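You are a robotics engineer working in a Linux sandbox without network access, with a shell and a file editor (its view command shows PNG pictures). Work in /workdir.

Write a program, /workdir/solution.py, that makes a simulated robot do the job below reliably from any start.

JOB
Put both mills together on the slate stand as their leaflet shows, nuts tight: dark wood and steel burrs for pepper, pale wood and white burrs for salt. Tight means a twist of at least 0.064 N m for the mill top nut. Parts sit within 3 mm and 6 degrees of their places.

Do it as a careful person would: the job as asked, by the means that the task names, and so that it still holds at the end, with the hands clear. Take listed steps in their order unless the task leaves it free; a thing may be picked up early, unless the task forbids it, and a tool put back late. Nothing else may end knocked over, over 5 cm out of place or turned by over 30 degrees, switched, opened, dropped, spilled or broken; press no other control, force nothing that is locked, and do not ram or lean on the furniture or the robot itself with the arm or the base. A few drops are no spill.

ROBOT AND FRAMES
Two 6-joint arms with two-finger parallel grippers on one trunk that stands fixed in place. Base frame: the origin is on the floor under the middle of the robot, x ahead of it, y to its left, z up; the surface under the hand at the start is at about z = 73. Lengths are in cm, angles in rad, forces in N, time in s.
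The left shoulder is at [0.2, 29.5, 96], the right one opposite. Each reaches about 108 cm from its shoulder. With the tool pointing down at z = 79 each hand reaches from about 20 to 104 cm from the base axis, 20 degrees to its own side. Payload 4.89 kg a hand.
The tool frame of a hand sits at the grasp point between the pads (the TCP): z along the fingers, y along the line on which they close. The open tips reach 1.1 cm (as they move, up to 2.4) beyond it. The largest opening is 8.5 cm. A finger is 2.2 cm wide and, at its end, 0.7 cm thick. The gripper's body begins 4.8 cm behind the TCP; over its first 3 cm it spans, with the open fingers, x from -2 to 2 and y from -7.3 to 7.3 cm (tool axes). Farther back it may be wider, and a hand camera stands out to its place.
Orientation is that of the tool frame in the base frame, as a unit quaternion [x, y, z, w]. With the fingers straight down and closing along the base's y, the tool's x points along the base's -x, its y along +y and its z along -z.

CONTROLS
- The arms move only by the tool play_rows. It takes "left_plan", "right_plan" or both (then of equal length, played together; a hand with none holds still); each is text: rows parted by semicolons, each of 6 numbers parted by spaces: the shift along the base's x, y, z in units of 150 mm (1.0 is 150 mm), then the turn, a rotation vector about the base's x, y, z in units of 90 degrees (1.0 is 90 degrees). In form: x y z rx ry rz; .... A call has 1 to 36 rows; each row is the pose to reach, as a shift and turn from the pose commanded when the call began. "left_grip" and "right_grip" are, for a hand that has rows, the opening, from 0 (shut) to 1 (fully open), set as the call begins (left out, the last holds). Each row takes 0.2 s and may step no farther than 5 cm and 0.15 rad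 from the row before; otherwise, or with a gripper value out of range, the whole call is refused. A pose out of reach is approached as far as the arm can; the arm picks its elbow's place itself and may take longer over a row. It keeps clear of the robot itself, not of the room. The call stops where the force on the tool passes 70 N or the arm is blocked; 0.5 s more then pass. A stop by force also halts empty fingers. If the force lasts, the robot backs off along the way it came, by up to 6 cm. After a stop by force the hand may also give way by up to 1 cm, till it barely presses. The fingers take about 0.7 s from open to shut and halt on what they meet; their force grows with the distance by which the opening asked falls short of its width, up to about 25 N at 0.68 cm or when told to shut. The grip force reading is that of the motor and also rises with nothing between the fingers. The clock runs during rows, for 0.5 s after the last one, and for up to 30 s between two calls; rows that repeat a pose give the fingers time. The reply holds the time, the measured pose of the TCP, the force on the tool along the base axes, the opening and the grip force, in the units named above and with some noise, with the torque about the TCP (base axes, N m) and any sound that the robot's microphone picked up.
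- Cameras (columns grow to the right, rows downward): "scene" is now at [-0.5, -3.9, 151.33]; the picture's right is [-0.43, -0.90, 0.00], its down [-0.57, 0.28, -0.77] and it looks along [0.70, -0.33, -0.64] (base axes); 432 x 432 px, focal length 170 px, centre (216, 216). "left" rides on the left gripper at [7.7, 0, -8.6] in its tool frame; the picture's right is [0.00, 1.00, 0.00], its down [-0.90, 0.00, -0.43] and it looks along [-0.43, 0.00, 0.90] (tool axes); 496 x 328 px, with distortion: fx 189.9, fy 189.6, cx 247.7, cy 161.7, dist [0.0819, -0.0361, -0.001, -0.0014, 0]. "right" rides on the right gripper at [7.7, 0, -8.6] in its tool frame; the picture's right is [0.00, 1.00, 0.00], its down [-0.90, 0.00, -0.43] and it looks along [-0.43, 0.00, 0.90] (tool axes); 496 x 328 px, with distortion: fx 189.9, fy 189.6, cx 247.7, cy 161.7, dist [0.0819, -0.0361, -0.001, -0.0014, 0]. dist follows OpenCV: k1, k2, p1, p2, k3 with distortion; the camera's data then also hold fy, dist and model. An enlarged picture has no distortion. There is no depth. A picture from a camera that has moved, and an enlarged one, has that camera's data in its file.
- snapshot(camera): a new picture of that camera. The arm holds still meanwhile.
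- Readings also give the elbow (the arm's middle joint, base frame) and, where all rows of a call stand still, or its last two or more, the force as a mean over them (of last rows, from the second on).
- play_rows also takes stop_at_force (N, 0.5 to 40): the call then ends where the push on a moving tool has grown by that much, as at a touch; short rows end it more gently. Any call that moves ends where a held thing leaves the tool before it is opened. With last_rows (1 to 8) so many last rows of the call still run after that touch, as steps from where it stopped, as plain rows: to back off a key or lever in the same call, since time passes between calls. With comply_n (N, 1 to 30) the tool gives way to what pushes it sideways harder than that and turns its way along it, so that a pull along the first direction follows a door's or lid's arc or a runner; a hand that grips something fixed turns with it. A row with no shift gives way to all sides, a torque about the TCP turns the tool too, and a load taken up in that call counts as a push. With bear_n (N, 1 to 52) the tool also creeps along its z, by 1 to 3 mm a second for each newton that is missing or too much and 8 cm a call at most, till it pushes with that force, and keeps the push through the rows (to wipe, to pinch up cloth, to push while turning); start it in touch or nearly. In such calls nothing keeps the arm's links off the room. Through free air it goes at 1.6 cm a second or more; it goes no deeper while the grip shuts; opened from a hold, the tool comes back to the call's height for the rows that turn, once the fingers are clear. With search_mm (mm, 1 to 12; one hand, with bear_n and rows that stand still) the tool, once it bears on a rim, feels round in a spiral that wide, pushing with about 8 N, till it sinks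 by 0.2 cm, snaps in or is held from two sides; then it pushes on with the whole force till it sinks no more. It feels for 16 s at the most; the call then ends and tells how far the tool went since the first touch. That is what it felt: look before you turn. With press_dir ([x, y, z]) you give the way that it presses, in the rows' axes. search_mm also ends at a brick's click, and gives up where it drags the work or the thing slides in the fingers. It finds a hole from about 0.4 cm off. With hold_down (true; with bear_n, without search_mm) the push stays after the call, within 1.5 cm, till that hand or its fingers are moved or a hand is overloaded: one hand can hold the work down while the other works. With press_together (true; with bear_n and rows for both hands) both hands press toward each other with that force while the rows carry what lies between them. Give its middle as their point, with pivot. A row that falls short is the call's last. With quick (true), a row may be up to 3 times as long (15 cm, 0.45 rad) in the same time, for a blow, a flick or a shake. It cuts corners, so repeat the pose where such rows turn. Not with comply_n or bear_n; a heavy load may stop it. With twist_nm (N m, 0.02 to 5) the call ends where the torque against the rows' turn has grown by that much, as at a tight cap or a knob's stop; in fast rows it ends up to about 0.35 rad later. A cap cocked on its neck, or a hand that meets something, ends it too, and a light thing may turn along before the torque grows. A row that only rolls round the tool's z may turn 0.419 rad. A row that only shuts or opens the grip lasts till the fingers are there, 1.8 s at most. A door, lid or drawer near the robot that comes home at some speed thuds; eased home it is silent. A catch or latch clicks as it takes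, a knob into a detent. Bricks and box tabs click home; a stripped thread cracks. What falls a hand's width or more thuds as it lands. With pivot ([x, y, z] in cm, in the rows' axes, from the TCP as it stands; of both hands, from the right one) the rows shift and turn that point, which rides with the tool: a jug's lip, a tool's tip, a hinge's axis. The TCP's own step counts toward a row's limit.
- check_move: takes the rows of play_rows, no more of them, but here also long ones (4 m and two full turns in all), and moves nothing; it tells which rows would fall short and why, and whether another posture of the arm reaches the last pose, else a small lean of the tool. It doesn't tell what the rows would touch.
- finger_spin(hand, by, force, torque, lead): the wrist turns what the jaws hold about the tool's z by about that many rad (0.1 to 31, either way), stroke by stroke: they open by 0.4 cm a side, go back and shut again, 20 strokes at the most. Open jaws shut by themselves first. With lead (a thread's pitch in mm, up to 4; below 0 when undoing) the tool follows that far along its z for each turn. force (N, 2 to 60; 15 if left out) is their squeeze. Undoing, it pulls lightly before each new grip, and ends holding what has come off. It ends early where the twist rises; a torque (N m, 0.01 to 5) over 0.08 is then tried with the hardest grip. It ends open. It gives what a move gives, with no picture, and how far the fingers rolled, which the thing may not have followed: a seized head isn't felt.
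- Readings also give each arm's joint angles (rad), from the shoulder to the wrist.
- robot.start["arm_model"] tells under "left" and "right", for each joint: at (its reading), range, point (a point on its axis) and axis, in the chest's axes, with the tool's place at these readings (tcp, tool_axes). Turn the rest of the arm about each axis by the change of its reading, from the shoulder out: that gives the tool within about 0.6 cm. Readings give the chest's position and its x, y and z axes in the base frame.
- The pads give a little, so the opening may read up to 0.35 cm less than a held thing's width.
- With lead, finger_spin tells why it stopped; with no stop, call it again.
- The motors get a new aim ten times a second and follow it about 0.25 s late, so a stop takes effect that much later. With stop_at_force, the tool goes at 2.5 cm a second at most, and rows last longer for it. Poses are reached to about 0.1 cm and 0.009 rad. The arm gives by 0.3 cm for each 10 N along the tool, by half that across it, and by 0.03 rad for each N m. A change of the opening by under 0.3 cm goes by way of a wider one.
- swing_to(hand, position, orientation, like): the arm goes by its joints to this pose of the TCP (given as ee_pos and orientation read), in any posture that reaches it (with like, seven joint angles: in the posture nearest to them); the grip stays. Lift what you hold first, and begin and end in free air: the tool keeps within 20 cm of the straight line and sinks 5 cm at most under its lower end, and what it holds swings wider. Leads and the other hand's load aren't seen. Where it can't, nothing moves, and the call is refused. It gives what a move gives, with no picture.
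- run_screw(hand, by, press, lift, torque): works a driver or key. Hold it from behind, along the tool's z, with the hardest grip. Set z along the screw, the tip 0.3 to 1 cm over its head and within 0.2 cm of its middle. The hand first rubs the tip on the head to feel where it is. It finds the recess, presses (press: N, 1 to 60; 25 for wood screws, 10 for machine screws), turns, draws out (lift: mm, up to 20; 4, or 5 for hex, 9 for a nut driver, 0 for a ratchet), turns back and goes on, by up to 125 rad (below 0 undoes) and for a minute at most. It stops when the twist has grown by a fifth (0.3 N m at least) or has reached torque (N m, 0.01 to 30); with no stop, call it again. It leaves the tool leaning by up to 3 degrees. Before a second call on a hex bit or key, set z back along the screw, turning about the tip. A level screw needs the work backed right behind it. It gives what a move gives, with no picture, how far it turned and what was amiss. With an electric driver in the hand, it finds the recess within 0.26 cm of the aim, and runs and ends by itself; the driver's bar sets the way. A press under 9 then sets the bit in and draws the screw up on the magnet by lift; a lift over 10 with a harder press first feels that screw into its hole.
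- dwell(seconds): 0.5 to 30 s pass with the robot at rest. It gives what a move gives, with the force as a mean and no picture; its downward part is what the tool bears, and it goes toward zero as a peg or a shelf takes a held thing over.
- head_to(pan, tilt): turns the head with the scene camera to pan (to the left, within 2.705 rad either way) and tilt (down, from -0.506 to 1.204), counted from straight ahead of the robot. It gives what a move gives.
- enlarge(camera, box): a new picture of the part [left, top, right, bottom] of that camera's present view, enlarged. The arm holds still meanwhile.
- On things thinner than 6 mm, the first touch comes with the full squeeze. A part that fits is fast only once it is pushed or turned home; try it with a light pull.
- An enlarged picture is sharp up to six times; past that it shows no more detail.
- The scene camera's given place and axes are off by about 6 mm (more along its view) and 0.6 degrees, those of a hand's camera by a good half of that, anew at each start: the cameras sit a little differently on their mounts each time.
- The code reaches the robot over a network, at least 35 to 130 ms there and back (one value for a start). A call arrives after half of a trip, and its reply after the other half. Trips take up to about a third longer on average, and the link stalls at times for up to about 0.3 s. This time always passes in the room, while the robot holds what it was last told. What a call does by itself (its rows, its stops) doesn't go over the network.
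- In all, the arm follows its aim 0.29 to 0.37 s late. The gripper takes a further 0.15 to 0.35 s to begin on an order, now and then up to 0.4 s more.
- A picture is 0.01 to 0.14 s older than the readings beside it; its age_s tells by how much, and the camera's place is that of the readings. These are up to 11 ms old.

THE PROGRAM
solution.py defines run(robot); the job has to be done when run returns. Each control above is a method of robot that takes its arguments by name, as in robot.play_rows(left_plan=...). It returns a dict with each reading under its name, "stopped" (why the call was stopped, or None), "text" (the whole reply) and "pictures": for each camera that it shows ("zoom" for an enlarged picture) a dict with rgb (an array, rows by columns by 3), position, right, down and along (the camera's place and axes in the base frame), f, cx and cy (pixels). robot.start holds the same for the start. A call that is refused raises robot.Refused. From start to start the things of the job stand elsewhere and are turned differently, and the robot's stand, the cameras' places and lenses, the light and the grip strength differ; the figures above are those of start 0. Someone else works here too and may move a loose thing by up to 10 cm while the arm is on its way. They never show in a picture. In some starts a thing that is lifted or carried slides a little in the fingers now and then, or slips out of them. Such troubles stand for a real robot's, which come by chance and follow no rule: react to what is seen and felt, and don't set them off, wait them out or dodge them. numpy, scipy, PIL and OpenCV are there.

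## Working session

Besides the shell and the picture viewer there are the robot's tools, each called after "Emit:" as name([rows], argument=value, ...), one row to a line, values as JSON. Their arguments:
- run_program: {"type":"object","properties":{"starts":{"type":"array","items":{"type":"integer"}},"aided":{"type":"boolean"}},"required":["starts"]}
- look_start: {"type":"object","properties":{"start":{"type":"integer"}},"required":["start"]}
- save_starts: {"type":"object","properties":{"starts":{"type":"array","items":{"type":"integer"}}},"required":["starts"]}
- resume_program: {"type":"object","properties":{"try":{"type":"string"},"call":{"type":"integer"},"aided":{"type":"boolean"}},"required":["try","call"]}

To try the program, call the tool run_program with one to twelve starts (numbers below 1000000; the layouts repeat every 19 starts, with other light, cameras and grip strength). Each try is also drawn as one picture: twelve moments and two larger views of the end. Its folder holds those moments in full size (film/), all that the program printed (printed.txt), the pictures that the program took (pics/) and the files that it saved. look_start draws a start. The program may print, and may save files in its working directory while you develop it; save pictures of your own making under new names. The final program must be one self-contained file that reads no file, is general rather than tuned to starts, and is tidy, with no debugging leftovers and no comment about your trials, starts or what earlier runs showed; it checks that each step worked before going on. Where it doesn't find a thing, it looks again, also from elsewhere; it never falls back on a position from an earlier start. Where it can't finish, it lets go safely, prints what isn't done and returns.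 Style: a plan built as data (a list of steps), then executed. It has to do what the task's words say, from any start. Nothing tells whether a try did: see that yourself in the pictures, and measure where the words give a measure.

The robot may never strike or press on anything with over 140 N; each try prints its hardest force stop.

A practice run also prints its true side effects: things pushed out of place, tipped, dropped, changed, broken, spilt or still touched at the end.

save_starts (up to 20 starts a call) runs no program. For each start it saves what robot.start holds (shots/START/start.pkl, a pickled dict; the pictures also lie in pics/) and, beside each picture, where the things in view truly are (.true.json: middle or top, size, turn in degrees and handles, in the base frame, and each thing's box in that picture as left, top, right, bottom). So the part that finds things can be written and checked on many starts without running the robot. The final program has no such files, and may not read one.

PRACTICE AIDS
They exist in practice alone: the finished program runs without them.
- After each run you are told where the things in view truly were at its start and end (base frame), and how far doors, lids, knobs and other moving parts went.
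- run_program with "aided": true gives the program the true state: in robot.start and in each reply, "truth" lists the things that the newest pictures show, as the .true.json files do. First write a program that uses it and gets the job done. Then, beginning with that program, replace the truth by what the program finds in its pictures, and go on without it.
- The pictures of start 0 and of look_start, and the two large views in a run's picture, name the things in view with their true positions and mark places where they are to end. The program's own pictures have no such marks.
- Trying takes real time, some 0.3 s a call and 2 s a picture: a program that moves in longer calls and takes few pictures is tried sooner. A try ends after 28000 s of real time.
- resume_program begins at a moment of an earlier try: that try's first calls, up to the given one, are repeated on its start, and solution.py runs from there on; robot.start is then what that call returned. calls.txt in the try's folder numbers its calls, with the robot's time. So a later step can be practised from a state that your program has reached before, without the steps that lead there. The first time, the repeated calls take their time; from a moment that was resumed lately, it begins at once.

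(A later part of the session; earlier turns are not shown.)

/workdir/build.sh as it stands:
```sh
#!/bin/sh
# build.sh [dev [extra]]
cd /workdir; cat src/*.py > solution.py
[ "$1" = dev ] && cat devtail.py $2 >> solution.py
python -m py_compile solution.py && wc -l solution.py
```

```bash
cd /workdir && cat src/e_reach.py src/f_hand.py
```

```text
# ---------------------------------------------------------------- where the right hand can go
# A pose is (x, y, z, yaw, tilt). At tilt 0 the fingers point down; above 0 the camera is on top.
# A load is the held part, given in the tool's axes.

SHOULDER = np.array([6.0, -42.0, 96.0])
HOME = np.array([55.0, -20.0, 108.0, 0.0, 0.0])
EYE, EYE_TILT = np.array([7.7, 0.0, -8.6]), rad(25.4)
EYE_AXES = turn((0, 1, 0), -EYE_TILT) @ turn(UP, np.pi / 2)
PAD = 1.1           # half the width of a finger
GAPE = 1.2          # by which the fingers open wider than a part
BACK = 6.5          # from which the fingers approach a part
LIFT = 3.0          # by which a part is raised before it is carried
YAWS = rad(np.arange(-220, 221, 5))
STEEPEST = rad(76)  # the largest tilt with which a part is put on a mill
TILTS = rad(sorted(np.arange(-50, 66, 5), key=abs))


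def frames_of(poses):
    (cy, ct), (sy, st) = np.cos(poses[..., 3:].T), np.sin(poses[..., 3:].T)
    return np.array([[-cy * ct, -sy * ct, st], [-sy, cy, 0 * sy], [-cy * st, -sy * st, -ct]]).T


def poses_at(point, held, yaws, tilts):
    """The poses that bring a point of the tool to a point in the room."""
    angles = grid(np.atleast_1d(yaws), np.atleast_1d(tilts))
    poses = np.c_[np.zeros((len(angles), 3)), angles]
    poses[:, :3] = point - frames_of(poses) @ held
    return poses


def shifted(poses, shift):
    return poses + np.concatenate([shift, 0 * np.asarray(shift)[..., :2]], -1)


def tip_reach(width):
    return np.sqrt(5.75 ** 2 - (width / 2 - 0.55) ** 2) - 3.3


def hand_balls(width):
    """Balls (x, y, z, radius) that cover the gripper and its camera."""
    finger = [(x, 0.35, -0.35, 0.35) for x in (-0.75, 0, 0.75)] + [(x, y, 0, 0) for x in (-PAD, PAD) for y in (0, 0.7)]
    finger += [(x, 0.7, z, 0.72) for x in (-0.45, 0.45) for z in (-1.2, -2.2, -3.2)]
    finger += [(0, 1.2, -4.1, 1.15), (-0.4, 1.9, -5.1, 1.25), (0.4, 1.9, -5.1, 1.25)]
    finger = np.array(finger) + (0, width / 2, tip_reach(width), 0)
    side = np.r_[finger, [(0, 3.6 + width / 4, -5.6, 1.6), (0, 5.2, -7.8, 2.0), (0, 2.2, -7, 2.1), (0, 3.2, -9.6, 2.4)]]
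    middle = [(0, 0, -7, 2.1), (8.1, 0, -10, 3.0), (4.8, 0, -12, 2.4), (-4.2, 0, -10.2, 2.7)]
    middle += [(0, 0, z, 4.4) for z in (-12, -15)] + [(0, 0, z, 4.8) for z in (-18.5, -22, -26.2)]
    return np.r_[side, side * (1, -1, 1, 1), middle]


def arm_balls(poses, frames):
    """Centres and radii of balls round the wrist and the forearm, and whether the joints allow each pose."""
    wrist = poses[:, :3] - 24.2 * frames[..., 2] - SHOULDER
    out = np.maximum(np.hypot(wrist[:, 0], wrist[:, 1]), 14)
    pan = np.arctan2(wrist[:, 1], wrist[:, 0]) - np.arcsin(13.4 / out)
    ahead = np.c_[np.cos(pan), np.sin(pan), 0 * pan]
    across = np.cross(UP, ahead)
    link = np.cross(across, frames[..., 2])
    joint = wrist + 10 * unit(link)
    forward = (joint * ahead).sum(1)
    span = np.hypot(forward, joint[:, 2])
    slope = np.arctan2(joint[:, 2], forward) + np.arccos(((span + (42.5 ** 2 - 39.2 ** 2) / span) / 85).clip(-1, 1))
    elbow = 42.5 * (np.cos(slope)[:, None] * ahead + np.sin(slope)[:, None] * UP)
    roll = np.arctan2(-(frames[..., 1] * link).sum(1), (frames[..., 0] * link).sum(1))
    roll = pan - poses[:, 3] + wrap(roll - pan + poses[:, 3])
    allowed = (np.linalg.norm(link, axis=1) > 0.35) & (span > 24) & (span < 79.5) & (forward > 12) & (np.abs(roll) < 2.9)
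    end = joint - 12.7 * across
    centres = [(wrist + joint) / 2, joint + unit(link), *(joint - way * across for way in (0, 5, 10, 14.7))]
    centres += [end + (elbow - end) * share for share in np.linspace(0.1, 0.9, 7)] + [elbow]
    return SHOULDER + np.stack(centres, 1), np.array([4.8] * 13 + [6.5]), allowed


def gaps(poses, width, things, load=None):
    """For each pose, how far the arm stays from the table, from the rest of the robot and from each thing."""
    shape, poses = poses.shape[:-1], poses.reshape(-1, 5)
    frames, balls = frames_of(poses), hand_balls(width)
    if load:
        balls = np.r_[balls, np.insert(load.origin + load.shape.hull() @ load.frame.T, 3, 0, axis=1)]
    centres, radii, allowed = arm_balls(poses, frames)
    hand = poses[:, None, :3] + balls[:, :3] @ frames.transpose(0, 2, 1)
    robot = np.minimum(hand[..., 0] - 16, 40 - hand[..., 1]) - balls[:, 3]
    centres, radii = np.concatenate([hand, centres], 1), np.r_[balls[:, 3], radii]
    found = [(centres[..., 2] - TABLE - radii).min(1), np.where(allowed, robot.min(1), -9)]
    low, high = centres.min(0), centres.max(0)
    for thing in things:
        apart = np.linalg.norm(thing.middle.clip(low, high) - thing.middle, axis=1) - radii
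        near = apart < (np.hypot(thing.shape.radius, thing.shape.height / 2) + 2 if thing.kind else np.inf)
        found.append((thing.distance(centres[:, near]) - radii[near]).min(1, initial=9))
    return np.stack(found, -1).reshape(*shape, -1)


def crowding(room):
    """A cost that grows as the gaps close, and has no bound where one is too small."""
    return np.where(room.min(-1) < 0.1, np.inf, ((1.3 - room).clip(0) ** 2).sum(-1))


def route(start, goal, width, things, load=None):
    """The lowest clear way from one pose to another: up, across and down, if need be by way of the table's middle."""
    needed = np.minimum(gaps(np.array([start, goal]), width, things, load).min(0) - 0.1, 1.5)
    for detour, top in itertools.product((0, 0.3, 1), np.arange(min(start[2], goal[2]), 120, 1.5)):
        ends = [shifted(pose, UP * max(top - pose[2], 0)) for pose in (start, goal)]
        inner = [shifted(pose, detour * (HOME[:3] - pose[:3]) * (1, 1, 0)) for pose in ends if detour]
        corners = [start, ends[0], *inner, ends[1], goal]
        legs = (np.linspace(a, b, int(np.linalg.norm((b - a) * (1, 1, 1, 15, 15)) / 0.7) + 2)
                for a, b in itertools.pairwise(corners))
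        if all((gaps(leg, width, things, load) >= needed).all() for leg in legs):
            return corners[1:]
    raise Stuck("there is no clear way for the hand")


def viewpoints(point, size, wishes, things, blinds, width, load=None):
    """Clear poses from which the camera sees a point, near to the wished (yaw, elevation, distance) and unlike each other."""
    chosen = []
    for yaw, elevation, distance in wishes:
        aim = EYE + distance * EYE_AXES @ unit(np.array([0, -0.1, 1]))
        tilt = elevation - np.pi / 2 + EYE_TILT - 0.1
        poses = np.concatenate([poses_at(point, EYE + (aim - EYE) * far, YAWS[::2], tilt + rad([0, 12, 25]))
                                for far in (1, 1.4, 1.9)])
        sight = poses[:, :3] + frames_of(poses) @ EYE - point
        line = point + sight[:, None] * np.linspace(0.05, 0.8, 24)[:, None]
        hidden = sum((1 - thing.distance(line).min(1) / size).clip(0, 2) for thing in blinds)
        cost = np.abs(poses[:, 3] - yaw) + 2 * (poses[:, 4] - tilt) + np.linalg.norm(sight, axis=1) / distance + 2 * hidden
        for _, other in chosen:
            cost += 6 * (0.7 - np.arccos((unit(sight) @ other).clip(-1, 1))).clip(0)
        room = gaps(poses, width, things, load)
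        cost[(room.min(1) < 1.8) | (room[:, 0] < 8.3)] = np.inf
        best = np.argmin(cost)
        if np.isfinite(cost[best]):
            chosen.append((poses[best], unit(sight[best])))
    return [pose for pose, _ in chosen]


def seating(part, frame):
    """The load that a part makes for a tool turned this way, and the length along which the pads then hold it."""
    kind, tip = part.kind, tip_reach(part.kind.width)
    axis, up = part.axis @ frame, frame[2]
    touch = grid(np.arange(-1, 1.01, 0.1), [0], np.arange(tip - 3, tip + 0.5, 0.05))
    origins = touch - axis * np.mean(kind.band)
    line = origins[:, None] + np.linspace(*kind.band, 12)[:, None] * axis
    inside = np.minimum(PAD - np.abs(line[..., 0]), 1.9 - np.abs(line[..., 2] - tip + 1.9))
    held = np.minimum((inside / 0.3).clip(0, 1).mean(1) * np.ptp(kind.band), 2.0)
    corners = np.array([(-PAD, 0, tip), (PAD, 0, tip)]) - origins[:, None]
    allowed = (corners @ up).min(1) + part.shape.drop(part.axis) >= 0.17
    if -axis[2] > np.cos(STEEPEST):
        allowed &= (corners @ axis).min(1) >= kind.reach
    wanted = np.array([0, 0, tip - 2.0])
    best = np.argmax(np.where(allowed, held - 0.03 * np.linalg.norm(touch - wanted, axis=1), -9))
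    return Thing(part.shape, origins[best], frame.T @ part.frame, kind), held[best] * allowed[best]


def pitch_of(load):
    """The tilt of the tool at which its load stands upright."""
    return float(np.arctan2(load.axis[0], -load.axis[2]))


@dataclass
class Grasp:
    cost: float
    part: Thing
    load: Thing
    pose: np.ndarray
    back: np.ndarray  # the direction from which the fingers come


def grasps(part, things):
    """For each way of holding a part, the best way of taking it so."""
    kind, others = part.kind, [thing for thing in things if thing is not part]
    level = abs(part.axis[2]) > 0.995
    sides = [YAWS] if level else [np.arctan2(part.axis[1], part.axis[0]) + np.pi * np.array(k) for k in ((0, -2, 2), (-1, 1))]
    for tilt, yaws in itertools.product(TILTS, sides):
        load, held = seating(part, frames_of(np.r_[0, 0, 0, yaws[0], tilt]))
        if held < 0.25:
            continue
        poses = poses_at(part.origin, load.origin, yaws, tilt)
        room = gaps(poses, kind.width, others)
        poses, cost = poses[room.min(1) > 0.1], 0.3 * crowding(room[room.min(1) > 0.1])
        if not len(poses):
            continue
        backs = np.stack([-frames_of(poses)[..., 2], np.tile(UP, (len(poses), 1))])
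        ways = shifted(poses[:, None], backs[:, :, None] * np.linspace(0, BACK, 5)[:, None])
        room = gaps(ways, kind.width + GAPE, things)[..., 1:]
        cost = cost + crowding(room.min(2)) + 0.08 * np.abs(poses[:, 3]) + np.array([[0], [0.3]])
        cost[:, room[1, :, :3].min((1, 2)) < 0.05] = np.inf
        way, best = np.unravel_index(np.argmin(cost), cost.shape)
        if np.isfinite(cost[way, best]):
            load.frame = frames_of(poses[best]).T @ part.frame
            yield Grasp(cost[way, best] + 2 * abs(tilt) + 0.4 / held, part, load, poses[best], backs[way, best])


def release(load, seat, things, yaws=YAWS[::3]):
    """The best pose in which to let a load go over its seat, after lowering it upright: (cost, pose)."""
    kind = load.kind
    rises = np.r_[np.arange(max(TABLE + ROD_TIP + 2 - seat[2], 4), 0.4, -0.5), 0.3, 0.15, 0]
    poses = shifted(poses_at(seat, load.origin, yaws, pitch_of(load))[:, None], rises[:, None] * UP)
    room = np.minimum(*(gaps(poses, width, things) for width in (kind.width, kind.width + GAPE)))
    cost = crowding(np.minimum.accumulate(room, 1)) + 0.08 * np.abs(poses[..., 3]) + 0.2 * rises
    cost += np.where(rises > kind.fall, np.inf, np.where(rises > 0, 1.5 - 1.2 * (kind.fall > 1), 0))
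    best = np.unravel_index(np.argmin(cost), cost.shape)
    return cost[best], poses[best]


def free_spot(near, things):
    """A place on the table, close by and easy to reach, with room all round."""
    spots = grid(np.arange(42, 76, 2.0), np.arange(-42, 9, 2.0), [TABLE])
    room = np.min([np.minimum(thing.distance(spots + UP), thing.distance(spots + 9 * UP) - 4) for thing in things], 0)
    return spots[np.argmax(room.clip(None, 11) - 0.08 * np.linalg.norm(spots - near, axis=1))]


def setting_down(load, spot, things):
    """The best pose in which to put a load on the table, as near to upright as the hand allows: (cost, pose)."""
    lean = rad(load.kind.rests[0]) if load.shape is SHAFT else 0.0
    poses = poses_at(spot, load.middle, YAWS[::3], TILTS)
    frames, width = frames_of(poses), load.kind.width
    axes = frames @ load.axis
    rest = np.array([load.shape.drop(axis) + axis[2] * load.shape.height / 2 for axis in axes])
    tips = poses[:, 2] + frames[:, 2, 2] * tip_reach(width) - PAD * np.abs(frames[:, 2, 0])
    poses[:, 2] += np.maximum(rest, TABLE + 0.16 - tips)
    lift = shifted(poses[:, None], np.linspace(0, LIFT, 2)[:, None] * UP)
    room = np.minimum(*(gaps(lift, opening, things) for opening in (width, width + GAPE)))
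    cost = crowding(room.min(1)) + 0.08 * np.abs(poses[:, 3]) + 6 * np.abs(np.arccos(axes[:, 2].clip(-1, 1)) - lean)
    best = np.argmin(cost)
    return cost[best], poses[best]


# ---------------------------------------------------------------- the right hand

def row(shift, spin=(0, 0, 0)):
    return " ".join(f"{value:.5f}" for value in np.r_[np.divide(shift, 15), np.divide(spin, np.pi / 2)])


class Hand:
    """The right arm: its readings, its moves and its camera."""

    def __init__(self, robot):
        self.robot = robot
        self.part = self.load = None  # the part last taken, and how it sits in the tool while it is held
        self.mount = np.zeros(6)
        self.read(robot.start)

    def read(self, reply):
        self.place = np.array(reply["right_ee_pos"], float)
        self.frame = Rotation.from_quat(reply["right_orientation"]).as_matrix()
        self.width = reply["right_width"]
        self.stopped = reply["stopped"]
        joints = reply["right_joint angles"]
        about = joints[0] - joints[-1]
        yaw = about + wrap(np.arctan2(-self.frame[0, 1], self.frame[1, 1]) - about)
        self.pose = np.r_[self.place, yaw, np.arctan2(self.frame[2, 0], -self.frame[2, 2])]
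        return reply

    def holds(self, kind):
        return -0.45 < self.width - kind.width < 0.3

    def carried(self):
        """The load in the room's axes."""
        return Thing(self.load.shape, self.place + self.frame @ self.load.origin, self.frame @ self.load.frame,
                     self.load.kind)

    def play(self, poses, **options):
        spins = Rotation.from_matrix(frames_of(poses) @ self.frame.T).as_rotvec()
        rows = "; ".join(row(pose[:3] - self.place, spin) for pose, spin in zip(poses, spins))
        self.read(self.robot.play_rows(right_plan=rows, **options))
        if self.load and ("left the tool" in (self.stopped or "") or not self.holds(self.load.kind)):
            held, self.load = self.carried(), None
            self.part.origin, self.part.frame = held.origin, held.frame
            raise Slipped(f"the {held.kind.name} slipped out of the fingers")

    def move(self, goal):
        """Go straight through free air, easing in and out."""
        start, change = self.pose, goal - self.pose
        size = max(np.linalg.norm(change[:3]) / (1.8 if self.load else 2.8), np.linalg.norm(change[3:]) / 0.085)
        calls = int(np.ceil(size / 30))
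        for call in range(calls if size > 0.06 else 0):
            steps = np.linspace(0, 1, int(size / calls) + 4)[1:]
            shares = (call + np.r_[steps * steps * (3 - 2 * steps), 1, 1]) / calls
            self.play(start + shares[:, None] * change)
            if self.stopped:
                raise Stuck(f"a move was cut short ({self.stopped})")
        if np.linalg.norm((self.pose - goal) * (1, 1, 1, 15, 15)) > 1:
            raise Stuck("the arm did not reach its pose")

    def aim(self, goal, point=np.zeros(3)):
        """Bring a point of the tool as exactly as the arm can to where this pose has it."""
        wanted = goal[:3] + frames_of(goal) @ point
        for attempt in range(7):
            miss = wanted - self.place - self.frame @ point
            if np.hypot(*miss[:2]) < 0.035 + 0.006 * attempt and abs(miss[2]) < 0.15:
                break
            self.play(np.array([goal] * 3))

    def feel(self, goal, force, step=0.25):
        """Go slowly straight on, up to a touch. Tells whether there was one."""
        start, change = self.pose, goal - self.pose
        count = int(np.linalg.norm(change * (1, 1, 1, 10, 10)) / step) + 1
        poses = start + np.linspace(0, 1, count + 1)[1:, None] * change
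        for first in range(0, count, 34):
            these = poses[first:first + 34]
            self.play(np.r_[these, these[-1:]], stop_at_force=force)
            if self.stopped:
                return True
        return False

    def grip(self, width):
        """Set the opening. Whatever was held is let go."""
        self.load = None
        self.read(self.robot.play_rows(right_plan=row((0, 0, 0)), right_grip=float(np.clip(width / 8.5, 0, 1))))

    def enlarge(self, box):
        return Picture(self.robot.enlarge(camera="right", box=box)["pictures"]["zoom"], self.mount)

    def picture(self, point, size):
        """An enlarged picture that shows everything within size of a point."""
        x, y, depth = ((point - self.place) @ self.frame - EYE) @ EYE_AXES
        whole = np.array([496, 328])
        half = np.clip(190 * size / depth, 27.4, 160) * whole / whole[1]
        middle = np.clip(whole / 2 + 190 * np.array([x, y]) / depth - (0, 2), half, whole - half)
        return self.enlarge([int(round(value)) for value in np.r_[middle - half, middle + half]])
```

```bash
cd /workdir && cat src/g_job.py devtail.py
```

```text
# ---------------------------------------------------------------- the job

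MILLS = {
    "pepper": (-1, [FOOT_RING, STEEL_SHAFT, STEEL_RING, BURR_SPRING, DARK_BODY, TOP_BEARING, DARK_HEAD, TOP_NUT]),
    "salt": (1, [FOOT_RING, WHITE_SHAFT, WHITE_RING, BURR_SPRING, PALE_BODY, TOP_BEARING, PALE_HEAD, TOP_NUT]),
}
LEFT_PARK = np.array([40.0, 52.0, 108.0])
TILES = [[u, v, u + 156, v + 103] for v in (0, 85) for u in (22, 170, 318)]
STATIONS = [  # sets of poses (x, y, z, and yaw and tilt in degrees) from which the whole table is seen
    [(42, -30, 111, 0, 0), (60, -30, 111, 0, 0), (78, -30, 111, 0, -10), (78, -2, 111, 0, -10), (60, -2, 111, 0, 0),
     (42, -2, 111, 0, 0)],
    [(38, -16, 107, 0, 8), (50, -42, 107, -80, 0), (80, -40, 108, -60, -8), (74, -16, 107, 0, 0), (74, 8, 107, 70, 0),
     (48, 8, 107, 85, 0), (58, -18, 104, -90, 10)],
]
ROUNDS = [(STATIONS[0], 1.0), (STATIONS[1], 0.85), (STATIONS[0], 0.65), (STATIONS[1], 0.65)]  # and the least merit
NUDGES = [(0, 0), (0.18, 0), (-0.18, 0), (0, 0.15), (0, -0.15), (0.36, 0), (-0.36, 0)]  # tried where a part does not enter
TWIST = 0.1  # N m


class Job:
    def __init__(self, robot):
        self.robot = robot
        self.hand = Hand(robot)
        self.bench = Bench([kind for _, kinds in MILLS.values() for kind in kinds])
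        self.bench.fitted = {side: [] for side, _ in MILLS.values()}
        self.chance = np.random.default_rng(0)

    # ------------------------------------------------ moving and looking

    def travel(self, goal):
        hand = self.hand
        for corner in route(hand.pose, goal, hand.width, self.bench.solids(), hand.load):
            hand.move(corner)

    def tour(self, point, size, wishes, subjects):
        """Visit poses that show a point; things at the places of the subjects are not taken to hide it."""
        hand, things = self.hand, self.bench.solids()
        bearing = np.arctan2(*(point - SHOULDER)[1::-1])
        wishes = [(bearing + rad(yaw), rad(elevation), distance) for yaw, elevation, distance in wishes]
        blinds = [thing for thing in things if all(flat_distance(thing.origin, s.origin) > 0.5 for s in subjects)]
        poses = viewpoints(point, size, wishes, things, blinds, hand.width)
        for pose in sorted(poses, key=lambda pose: pose[3], reverse=hand.pose[3] > np.mean([p[3] for p in poses])):
            self.travel(pose)
            yield

    def close_up(self, thing, elevation, border, subjects=()):
        """Two pictures of a thing from nearby, from different sides."""
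        point, size = thing.middle, max(thing.shape.radius, thing.shape.height / 2)
        wishes = [(yaw, elevation, 18 + size) for yaw in (40, -40)]
        return [self.hand.picture(point, size + border) for _ in self.tour(point, size, wishes, [thing, *subjects])]

    def examine(self, part):
        self.bench.inspect(part, self.close_up(part, 52, 2.2))

    def photograph_table(self, stations):
        hand, pictures = self.hand, []
        hand.move(np.r_[hand.place[:2], max(hand.place[2], TABLE + ROD_TIP + 8), hand.pose[3:]])
        hand.grip(8.5)
        for x, y, z, yaw, tilt in stations:
            self.travel(np.array([x, y, z, rad(yaw), rad(tilt)]))
            pictures += [hand.enlarge(box) for box in TILES]
        return pictures

    def calibrate(self, wishes):
        """Find the error of the camera's mount and the exact place of the stand from views of its two sockets."""
        bench, stand, sights = self.bench, self.bench.stand, []
        for _ in self.tour(stand.at(z=BOSS_TOP), 5, wishes, [stand]):
            for side in bench.fitted:
                picture = self.hand.picture(bench.boss(side), 3)
                origin = refine(BOSS, bench.boss(side), stand.frame, [picture], FLAT, 1.5, finest=0.06)[0]
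                origin, _, score = refine(SOCKET, origin, stand.frame, [picture], FLAT, 0.08, 0.04, 0.004)
                if score > 0.4:
                    sights.append((picture, side, picture.project(origin)[0]))

        def misses(guess):
            mount, middle, yaw = guess[:6], guess[6:9], guess[9]
            found = []
            for picture, side, pixel in sights:
                picture.remount(mount)
                place, depth = picture.project(middle + side * BOSS_X * heading(yaw))
                found += list((place - pixel) * depth / picture.f / 0.01)
            return np.r_[found, mount[:3] / 0.3, mount[3:] / 0.006, (middle[2] - TABLE - BOSS_TOP) / 0.03]

        fit = least_squares(misses, np.r_[np.zeros(6), stand.at(z=BOSS_TOP), stand.yaw], loss="soft_l1")
        if (np.abs(fit.fun[:2 * len(sights)]).reshape(-1, 2).max(1) < 6).sum() >= 7:
            self.hand.mount = fit.x[:6]
            stand.put(np.r_[fit.x[6:8], TABLE], turn(UP, fit.x[9]), exact=True)

    def measure_stand(self):
        stand = self.bench.stand
        wishes = [(-75, 60, 30), (-35, 48, 38), (0, 85, 29), (25, 50, 36), (70, 60, 30)]
        if not any(self.bench.fitted.values()):
            self.calibrate(wishes)
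        else:
            point = stand.at(z=STAND_TOP)
            pictures = [self.hand.picture(point, 10) for _ in self.tour(point, 5, wishes, [stand])]
            origin, frame, score = refine(STAND, stand.origin, stand.frame, pictures, FLAT + [swing(UP, 8)], 0.45, 0.15)
            stand.put(origin, frame, exact=score > 0.25)
        if not stand.exact:
            stand.lose()

    def survey(self, kind=None):
        """Find out where everything is. After the last round, the stand and a part of this kind have to do."""
        bench = self.bench
        for stations, least in ROUNDS:
            pictures = self.photograph_table(stations)
            bench.review(pictures)
            if not bench.stand.sure:
                bench.find_room(pictures)
                bench.find_stand(pictures)
                if bench.stand.sure:
                    self.measure_stand()
                if not bench.stand.sure:
                    continue
                for picture in pictures:
                    picture.remount(self.hand.mount)
                bench.find_room(pictures)
            bench.find_holders(pictures)
            for batch in bench.propose(pictures, least):
                while batch:
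                    batch.sort(key=lambda part: -flat_distance(part.origin, self.hand.place))
                    self.examine(batch.pop())
            if all(part.sure for part in bench.loose):
                return
        if not bench.stand.sure:
            raise Lost("the stand is nowhere to be seen")
        if kind and not any(part.sure and part.kind is kind for part in bench.loose):
            raise Lost(f"the {kind.name} is nowhere to be seen")

    # ------------------------------------------------ taking and putting

    def best(self, options, ending, doubt):
        """The grasp that costs least together with its ending. Doubt lets others win where the best has failed."""
        least, chosen = np.inf, None
        for grasp in sorted(options, key=lambda grasp: grasp.cost):
            if grasp.cost < least:
                total = grasp.cost + ending(grasp)[0] + self.chance.uniform(0, doubt)
                least, chosen = (total, grasp) if total < least else (least, chosen)
        return chosen

    def choose(self, kind, seat, doubt):
        """A grasp with which a part of this kind can go to its seat; failing that, one that helps toward it.

        Returns the grasp and whether it is of the first sort."""
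        bench = self.bench
        parts = [part for part in bench.loose if part.sure and part.kind is kind]
        options = [grasp for part in parts for grasp in grasps(part, bench.solids())]
        direct = [grasp for grasp in options if abs(pitch_of(grasp.load)) < (rad(2) if kind is TOP_NUT else STEEPEST)]
        grasp = self.best(direct, lambda grasp: release(grasp.load, seat, bench.solids([grasp.part])), doubt)
        if grasp:
            return grasp, True
        neighbours = [part for part in bench.loose if part.sure and part.kind is not kind and part.shape is not SHAFT
                      and min(flat_distance(part.middle, other.middle) for other in parts) < 9]
        options = options or [grasp for part in neighbours for grasp in grasps(part, bench.solids())]

        def ending(grasp):
            things = bench.solids([grasp.part])
            return setting_down(grasp.load, free_spot(grasp.part.middle, things), things)

        grasp = self.best(options, ending, doubt)
        if not grasp:
            raise Lost(f"the fingers cannot get at the {kind.name}")
        return grasp, False

    def take(self, grasp):
        hand, part, kind = self.hand, grasp.part, grasp.part.kind
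        self.travel(shifted(grasp.pose, BACK * grasp.back))
        hand.grip(kind.width + GAPE)
        part.lose()
        if not self.bench.stays(part, [hand.picture(part.middle, max(part.shape.radius, part.shape.height / 2) + 1.5)], 0.3):
            raise Stuck(f"the {kind.name} is no longer where it was")
        near = shifted(grasp.pose, 0.6 * grasp.back)
        if hand.feel(near, 6, 0.5):
            raise Stuck(f"something is in the way to the {kind.name}")
        hand.aim(near)
        hand.feel(grasp.pose, 6, 0.2)
        hand.grip(kind.width - (0.4 if kind is BURR_SPRING else 0.7))
        if not hand.holds(kind):
            raise Stuck(f"the fingers missed the {kind.name}")
        hand.load = Thing(part.shape, (part.origin - hand.place) @ hand.frame * (1, 0, 1), hand.frame.T @ part.frame, kind)
        hand.part = part
        self.look_at_load("taken")
        on_mill = any(flat_distance(part.middle, self.bench.boss(side)) < 1.5 for side in self.bench.fitted)
        if hand.feel(shifted(grasp.pose, UP * (TABLE + ROD_TIP + 1 - part.origin[2] if on_mill else LIFT)), 12, 0.5):
            hand.grip(kind.width + GAPE)
            raise Stuck(f"the {kind.name} does not come up")

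    def look_at_load(self, when):
        held = self.hand.carried()
        self.hand.picture(held.middle, max(held.shape.radius, held.shape.height / 2) + 0.8)

    def let_go(self):
        hand = self.hand
        hand.grip(hand.width + GAPE)
        hand.move(shifted(hand.pose, LIFT * UP))

    def set_down(self):
        """Put the held part on a free spot of the table, and see how it has come to rest."""
        hand, things = self.hand, self.bench.solids()
        cost, pose = setting_down(hand.load, free_spot(hand.place, things), things)
        if not np.isfinite(cost):
            raise Stuck(f"there is no room to put the {hand.load.kind.name} down")
        self.travel(shifted(pose, LIFT * UP))
        hand.feel(pose, 4)
        part, held = hand.part, hand.carried()
        self.let_go()
        frame = min(attitudes(part.kind), key=lambda frame: angle_between(frame[:, 2], held.axis))
        part.put(resting(part.shape, frame, np.r_[held.middle[:2], TABLE]), frame)
        self.examine(part)

    def insert(self, side):
        """Lower the held part onto its mill, as far as the fingers can take it."""
        hand, bench = self.hand, self.bench
        kind, seat = hand.load.kind, bench.boss(side, hand.load.kind.seat)
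        yaws, twists = YAWS[::3], [0]
        if kind.shape is SHAFT:
            square = np.arctan2(*(frames_of(np.r_[0, 0, 0, 0, pitch_of(hand.load)]) @ hand.load.frame)[1::-1, 0])
            yaws = wrap(bench.stand.yaw - square, np.pi / 2) + np.pi / 2 * np.arange(-2, 3)
            twists = rad([0, 11, -11, 22, -22, 33, -33, 45])
        cost, low = release(hand.load, seat, bench.solids(), yaws)
        if not np.isfinite(cost):
            raise Stuck(f"there is no room to put the {kind.name} on")
        rise = (low[:3] + frames_of(low) @ hand.load.origin - seat)[2]
        mouth = TABLE + (BOSS_TOP, FOOT_RING.seat + FOOT.height, ROD_TIP)[min(len(bench.fitted[side]), 2)] - seat[2]
        self.travel(shifted(low, UP * (mouth + 2 - rise)))
        self.look_at_load("hover")
        if not bench.stays(bench.stand, [hand.picture(bench.stand.at(z=STAND_TOP), 10)], 0.3):
            print("dbg stand not seen")
        for (along, across), twist in itertools.product(NUDGES, twists):
            yaw = low[3] + twist
            spot = seat + turn(UP, yaw) @ (along, across, 0)
            above, goal = (poses_at(spot + UP * height, hand.load.origin, yaw, low[4])[0]
                           for height in (mouth + 0.4, rise if rise > 0.1 else -0.2))
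            hand.move(above)
            hand.aim(above, hand.load.origin)
            touched = hand.feel(goal, *((3, 0.08) if kind is TOP_NUT else (5, 0.2)))
            left = hand.carried().origin[2] - seat[2]
            print("ins", kind.name, side, "rise", round(rise, 2), "left", round(left, 2), touched, np.degrees(low[3:]).round(), along, across, twist)
            if not touched or left < max(kind.fall, 0.45):
                return
            hand.feel(shifted(hand.pose, UP * (above[2] - hand.place[2])), 12, 0.5)
        hand.move(shifted(above, 1.6 * UP))
        raise Stuck(f"the {kind.name} does not go on")

    def screw(self):
        """Turn the held nut down. Tells whether the twist rose to that of a tight nut."""
        hand = self.hand
        hand.load = None
        for _ in range(5):
            hand.read(self.robot.finger_spin(hand="right", by=25, force=25, torque=TWIST, lead=1.0))
            if hand.stopped:
                break
        return "twist" in (hand.stopped or "")

    def seated(self, part, side):
        """Whether a part is in its place on a mill. If it is only near that place, this is noted in the part."""
        bench, kind, shape = self.bench, part.kind, part.shape
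        seat = Thing(shape, bench.boss(side, kind.seat), bench.stand.frame, kind)
        pictures = self.close_up(seat, 42, 1.5, [bench.stand])
        if shape.speckled:
            origin, frame, score = refine(shape, seat.origin, seat.frame, pictures, [slide(UP)], 0.45, 0.15, 0.03)
            print("dbg seated", kind.name, (origin - seat.origin).round(2), round(score, 2))
            return score > 0.15
        origin, frame, _ = refine(shape, seat.origin + 0.3 * UP, seat.frame, pictures, SPACE, (0.4, 0.4, 0.8), 0.2, 0.03)
        origin, frame, score = refine(shape, origin, frame, pictures, all_ways(shape, frame), 0.16, 0.08, 0.015)
        miss = Thing(shape, origin, frame).middle - seat.middle
        print("dbg seated", kind.name, miss.round(2), round(score, 2), round(np.degrees(angle_between(frame[:, 2], UP)), 1))
        if score < 0.26:
            return False
        if np.hypot(*miss[:2]) < 0.35 and abs(miss[2]) < 0.25 and angle_between(frame[:, 2], UP) < rad(7):
            return True
        part.put(origin, frame, exact=True)
        return False

    # ------------------------------------------------ the steps

    def park_left_hand(self):
        place = np.array(self.robot.start["left_ee_pos"], float)
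        count = int(np.linalg.norm(LEFT_PARK - place) / 3) + 2
        rows = [row((LEFT_PARK - place) * min(k / count, 1)) for k in range(1, count + 3)]
        reply = self.hand.read(self.robot.play_rows(left_plan="; ".join(rows)))
        if np.linalg.norm(reply["left_ee_pos"] - LEFT_PARK) > 3:
            raise Stuck("the left hand did not get out of the way")

    def fit(self, side, kind):
        bench, hand = self.bench, self.hand
        troubles, dropped = 0, None
        for _ in range(14):
            try:
                if hand.load:
                    self.set_down()
                if dropped and flat_distance(dropped.middle, bench.boss(side)) < 2 and self.seated(dropped, side):
                    part = dropped
                    break
                dropped = None
                if not bench.stand.sure or not all(part.sure for part in bench.loose if part.kind is kind):
                    self.survey(kind)
                grasp, direct = self.choose(kind, bench.boss(side, kind.seat), 0.4 * troubles)
                part = grasp.part
                self.take(grasp)
                if direct:
                    self.insert(side)
                    tight = kind is not TOP_NUT or self.screw()
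                    bench.fitted[side].append(kind)
                    try:
                        self.let_go()
                        if self.seated(part, side) and tight:
                            break
                    finally:
                        bench.fitted[side].pop()
                    raise Stuck(f"the {kind.name} is not in its place")
            except Lost:
                raise
            except Stuck as trouble:
                print(f"Trying again: {trouble}.")
                troubles += 1
                dropped = hand.part if isinstance(trouble, Slipped) and hand.part.kind is kind else None
                if not hand.load:
                    self.let_go()
        else:
            raise Stuck(f"the {kind.name} could not be fitted")
        bench.loose.remove(part)
        bench.fitted[side].append(kind)

    def clear_hands(self):
        self.travel(HOME)


def make_plan():
    """The steps as (what it does, method, arguments), in the leaflet's order."""
    plan = [("move the left hand aside", Job.park_left_hand, ()),
            ("find the stand and the parts", Job.survey, ())]
    for layer in range(8):
        plan += [(f"fit the {kinds[layer].name} of the {mill} mill", Job.fit, (side, kinds[layer]))
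                 for mill, (side, kinds) in MILLS.items()]
    return plan + [("take the hand away", Job.clear_hands, ())]


def run(robot):
    job, plan = Job(robot), make_plan()
    for number, (what, method, arguments) in enumerate(plan):
        try:
            method(job, *arguments)
        except (Stuck, robot.Refused) as trouble:
            print(f"Could not {what}: {trouble}.")
            print("Not done:", "; ".join(step[0] for step in plan[number:]))
            return
    print("Both mills are together and their nuts are tight.")


# ================================================================ development only
import pickle as _pickle, sys as _sys, time as _time, functools as _ft, traceback as _tb, builtins as _bi
np.set_printoptions(precision=2, suppress=True, linewidth=200)
_LOG = open("log.txt", "w"); _S = dict(calls=0, t=0, stack=[], job=None, pics=[], n=0)
def _log(*a): _bi.print(f"[{_S['calls']} t{_S['t']:.0f}]", *a, file=_LOG, flush=True)
def print(*a):
    _log("PRINT", *a)
    if not str(a[0]).startswith(("ins", "spin", "dbg", "Trying", "Not done")): _bi.print(*[str(x)[:110] for x in a])
class _Robot:
    def __init__(s, r): s.r = r; s.start = r.start; s.Refused = r.Refused
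    def __getattr__(s, name):
        def call(**k):
            rep = getattr(s.r, name)(**k); _S['calls'] += 1; _S['t'] = rep.get('t', _S['t'])
            if name == 'enlarge':
                j = _S['job']; h = j.hand; z = rep['pictures']['zoom']
                _S['pics'].append(dict(call=_S['calls'], stack=list(_S['stack']), truth=rep.get('truth'), place=h.place, frame=h.frame, mount=h.mount, eye=z['position'],
                    load=h.load and (h.load.kind.name, h.load.origin, h.load.frame), stand=(j.bench.stand.origin, j.bench.stand.frame), width=h.width,
                    fitted={a: [k.name for k in b] for a, b in j.bench.fitted.items()}))
            elif name != 'play_rows' or rep.get('stopped') or 'right_grip' in k:
                _log('   ', name, {a: b for a, b in k.items() if 'plan' not in a}, rep['right_ee_pos'], 'w', rep['right_width'], 'gf', rep.get('right_grip_force'), 'f', rep['right_ft_force'], 'm', rep['right_moment'], (rep.get('stopped') or '')[:130], {a: b for a, b in rep.items() if a in ('fingers rolled', 'strokes')})
            if name != 'enlarge' and 'sound' in rep.get('text', ''): _log('   SOUND', [l for l in rep['text'].split('\n') if 'sound' in l])
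            return rep
        return call
def _brief(a):
    if isinstance(a, Thing): return f"<{a.kind.name if a.kind else 'thing'} {None if a.origin is None else a.middle} z{0 if a.frame is None else a.axis[2]:.2f}>"
    if isinstance(a, Grasp): return f'G[c{a.cost:.1f} {_brief(a.part)} {_brief(a.pose)} pitch{np.degrees(pitch_of(a.load)):.0f}]'
    if isinstance(a, np.ndarray) and a.ndim == 2: return ''
    if isinstance(a, Kind): return a.name
    if isinstance(a, np.ndarray) and a.shape == (5,): return f"pose{a[:3]}{np.degrees(a[3:]).round()}"
    if isinstance(a, (list, tuple)): return '(' + ', '.join(_brief(x) for x in a) + ')' if len(a) < 5 else f'list{len(a)}'
    return '' if isinstance(a, (Job, Bench, Picture)) else str(a)
def _wrap(cls, name, after=None):
    f = getattr(cls, name); static = isinstance(cls.__dict__[name], staticmethod)
    def g(*a, **k):
        text = ' '.join(_brief(x) for x in a); _S['stack'].append((name, text)); t = _time.process_time()
        if cls is Job: _log(' ' * len(_S['stack']) + name, text)
        try:
            r = f(*a, **k)
            if r is not None or after: _log(' ' * len(_S['stack']) + name, text if cls is not Job else '', '->', _brief(r) if r is not None else '', after(*a) if after else '', f'cpu{_time.process_time() - t:.0f}')
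            return r
        finally: _S['stack'].pop()
    setattr(cls, name, staticmethod(g) if static else g)
for _n in [n for n, f in vars(Job).items() if callable(f) and n not in ('__init__', 'travel', 'tour', 'close_up', 'best')]: _wrap(Job, _n)
_wrap(Bench, 'stays'); _wrap(Bench, 'inspect', lambda b, p, q: _brief(p)); _wrap(Bench, '_search'); _wrap(Bench, '_accept')
_wrap(Bench, 'find_room', lambda b, *a: [w.origin for w in b.walls] + [b.leaflet.origin])
_init = Job.__init__
def _init2(s, robot): _init(s, robot); _S['job'] = s
Job.__init__ = _init2
_run = run
def run(robot):
    try: _run(_Robot(robot))
    except Exception: _log(_tb.format_exc()); _bi.print(_tb.format_exc()[-600:])
    _pickle.dump(_S['pics'], open('pics.pkl', 'wb'))
```

```bash
cd /workdir && cat dev.py t12.py t15.py layouts.py; cp solution.py sol_012.py; ./build.sh dev; ls runs; ls runs/012_start5 | head -20; nproc; free -g
```

```text
import json,cv2,numpy as np,glob,pickle,os,time,sys
np.set_printoptions(precision=3,suppress=True,linewidth=170)
for f in sorted(glob.glob('/workdir/src/*.py')): exec(compile(open(f).read(),f,'exec'))
from mont import mont
def raw(f):
    d=json.load(open(f[:-4]+'.json')); d={k:(np.array(v,float) if isinstance(v,list) else v) for k,v in d.items()}
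    d['rgb']=cv2.imread(f)[:,:,::-1].copy(); return d
def draw(pic,items,scale=2,im=None,col=(0,255,0)):
    if im is None: im=cv2.resize(np.ascontiguousarray(pic.rgb[:,:,::-1]),None,fx=scale,fy=scale,interpolation=cv2.INTER_CUBIC)
    for shape,o,F in items:
        P,T,w=shape.edges(o,F,pic.eye,96)
        u,z=pic.project(P)
        for q,ww in zip((u+0.5)*scale-0.5,w):
            if np.all(np.abs(q)<5000): cv2.circle(im,(int(round(q[0])),int(round(q[1]))),0 if scale<2 else 1,col if ww>0.75 else (255,128,0),-1)
    return im
MOUNTS=pickle.load(open('/workdir/mounts.pkl','rb'))
def survey(st,cal=True):
    return [Picture(raw(f),MOUNTS[st] if cal else np.zeros(6)) for f in sorted(glob.glob(f'/workdir/runs/010_start{st}/pics/*zoom.png'))[:24]]
def truth(st):
    from layouts import things
    T=pickle.load(open(f'/workdir/runs/010_start{st}/truth.pkl','rb'))
    for t in things(st):
        if not any(t['name']==o['name'] and np.linalg.norm(np.array(t['centre'])-o['centre'])<0.5 for o in T): T.append(t)
    return T

NAME={'steel burr shaft':STEEL_SHAFT,'ceramic burr shaft':WHITE_SHAFT,'steel burr ring':STEEL_RING,'ceramic burr ring':WHITE_RING,'foot ring':FOOT_RING,'burr spring':BURR_SPRING,'pepper mill body':DARK_BODY,'salt mill body':PALE_BODY,'top bearing':TOP_BEARING,'pepper mill head':DARK_HEAD,'salt mill head':PALE_HEAD,'mill top nut':TOP_NUT}
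KIND={k.name:k for k in NAME.values()}
import re,itertools
class Shot(dict):
    __getattr__=dict.get
    def pic(s): return Picture(raw(s['file']),s['mount'])
def shots(run):
    D=[Shot(d) for d in pickle.load(open(f'/workdir/runs/{run}/pics.pkl','rb'))]
    fs=sorted(glob.glob(f'/workdir/runs/{run}/pics/*zoom.png'),key=lambda f:int(os.path.basename(f).split('_')[0]))
    assert len(fs)==len(D),(len(fs),len(D))
    for d,f in zip(D,fs): d['file']=f; d['what'],d['args']=d['stack'][-1]; d['run']=run
    return D
def groups(run,what):
    out=[]
    for k,g in itertools.groupby(shots(run),key=lambda d:(d.what,d.args,str(d.stack[:-1]))):
        if k[0]==what: out.append(list(g))
    return out
def parse(args):
    m=re.search(r'<([a-z ]+) \[([^\]]*)\] z(\S+)>',args); return KIND[m[1]],np.array(m[2].split(),float),float(m[3])
from dev import *
KINDS=[FOOT_RING]*2+[STEEL_SHAFT,WHITE_SHAFT,STEEL_RING,WHITE_RING]+[BURR_SPRING]*2+[DARK_BODY,PALE_BODY]+[TOP_BEARING]*2+[DARK_HEAD,PALE_HEAD]+[TOP_NUT]*2
NAME={'steel burr shaft':STEEL_SHAFT,'ceramic burr shaft':WHITE_SHAFT,'steel burr ring':STEEL_RING,'ceramic burr ring':WHITE_RING,'foot ring':FOOT_RING,'burr spring':BURR_SPRING,'pepper mill body':DARK_BODY,'salt mill body':PALE_BODY,'top bearing':TOP_BEARING,'pepper mill head':DARK_HEAD,'salt mill head':PALE_HEAD,'mill top nut':TOP_NUT}
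if __name__=='__main__':
  for st in map(int,sys.argv[1:]):
    ps=survey(st); T=truth(st); B=Bench(KINDS); t=[time.time()]
    for f in (B.find_room,B.find_stand,B.find_holders,lambda ps:[b for b in B.propose(ps,1.0)]): f(ps); t.append(time.time())
    S=[t for t in T if 'stand' in t['name']][0]
    print(st,'t',np.diff(t).round(0),'walls',[w.origin[:2].round(1).tolist() for w in B.walls],'leaf',B.leaflet.sure,'stand',B.stand.sure and ((B.stand.origin-S['centre'])[:2].round(2),round(np.degrees(B.stand.yaw)-S['yaw'],1)),'hold',[h.sure and round(np.degrees(h.yaw)) for h in B.holders])
    out=[]
    for p in B.loose:
        if not p.sure: out.append('MISSING '+p.kind.name); continue
        c=[t for t in T if NAME.get(t['name']) is p.kind]
        d=min([np.linalg.norm(p.middle-t['centre']) for t in c]+[99])
        near=showing(ps,p.middle,p.shape.radius); m=merit(p.kind,p.origin,p.frame,match(p.shape,p.origin,p.frame,near,np.zeros((1,3)))[0],near)
        if d>0.25 or m<1.3 or p.axis[2]<.99: out.append(f'{p.kind.name} {p.middle.round(1)} d{d:.2f} m{m:.2f} z{p.axis[2]:.1f}')
    print('    ',len(T),out)
    pickle.dump([(x.origin,x.frame,x.sure) for x in [B.leaflet,B.stand,*B.holders,*B.loose]]+[[(w.origin,w.frame) for w in B.walls]],open(f'/tmp/bench{st}.pkl','wb'))

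def bench(st):
    B=Bench(KINDS); D=pickle.load(open(f'/tmp/bench{st}.pkl','rb'))
    for x,d in zip([B.leaflet,B.stand,*B.holders,*B.loose],D): x.origin,x.frame,x.sure=d
    B.walls=[Thing(WALL,o,f,sure=True) for o,f in D[-1]]
    return B
from t12 import *
for st in map(int,sys.argv[1:]):
    B=bench(st); t=time.time()
    order=[(FOOT_RING,FOOT_RING),(STEEL_SHAFT,WHITE_SHAFT),(STEEL_RING,WHITE_RING),(BURR_SPRING,)*2,(DARK_BODY,PALE_BODY),(TOP_BEARING,)*2,(DARK_HEAD,PALE_HEAD),(TOP_NUT,)*2]
    out=[]
    for pair in order:
        for side,kind in zip((-1,1),pair):
            part=next((p for p in B.loose if p.kind is kind and p.sure),None)
            if part:
                best=(np.inf,None,None,None)
                for cost,pose,load in grasps(part,B.solids()):
                    if cost<best[0] and abs(pitch_of(load))<rad(80):
                        c,rp=release(load,B.boss(side,kind.seat),B.solids([part]))
                        if cost+c<best[0]: best=(cost+c,pose,load,rp)
                c,pose,load,rp=best
                if pose is None: out.append(kind.name+' NONE')
                else:
                    rise=(rp[:3]+frames_of(rp)@load.origin)[2]-TABLE-kind.seat
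                    out.append(f'{kind.name[:14]} c{c:.1f} y{np.degrees(pose[3]):.0f} t{np.degrees(pose[4]):.0f}>y{np.degrees(rp[3]):.0f} r{rise:.2f}')
                B.loose.remove(part)
            B.fitted.setdefault(side,[]).append(kind)
    print(st,round(time.time()-t),'; '.join(out))
import json,pickle,sys
def things(s):
    out=[]
    for c in ['scene','left','right']:
        for t in json.load(open(f'shots/{s}/pics/000_{c}.true.json'))['things']:
            if not any(t['name']==o['name'] and t['centre']==o['centre'] for o in out): out.append(t)
    return out
if __name__=='__main__':
    import numpy as np, cv2
    im=np.full((5*400,4*480,3),255,np.uint8)
    for s in range(19):
        T=things(s); st=pickle.load(open(f'shots/{s}/start.pkl','rb'))
        print(s,len(T),st['left_ee_pos'],st['right_ee_pos'],st['head pan, tilt'])
        print('   ','; '.join(f"{t['name']} {t['centre'][0]:.0f},{t['centre'][1]:.0f}"+(f" T{t['tilt']}" if t['tilt'] else '')+(f" y{t['yaw']:.0f}" if 'stand' in t['name'] or 'shaft' in t['name'] else '') for t in sorted(T,key=lambda t:t['name'])))
1564 solution.py
002_start1
003_start0
004_start0
005_start0
006_start1
006_start2
006_start3
006_start4
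007_start2
008_start2
009_start2
010_start0
010_start1
010_start10
010_start11
010_start2
010_start3
010_start4
010_start5
010_start6
010_start7
010_start8
010_start9
011_start2
012_start2
012_start5
calls.txt
film
film.png
log.txt
pics
pics.pkl
printed.txt
solution.py
2
               total        used        free      shared  buff/cache   available
Mem:               3           0           3           0           0           3
Swap:              0           0           0
```

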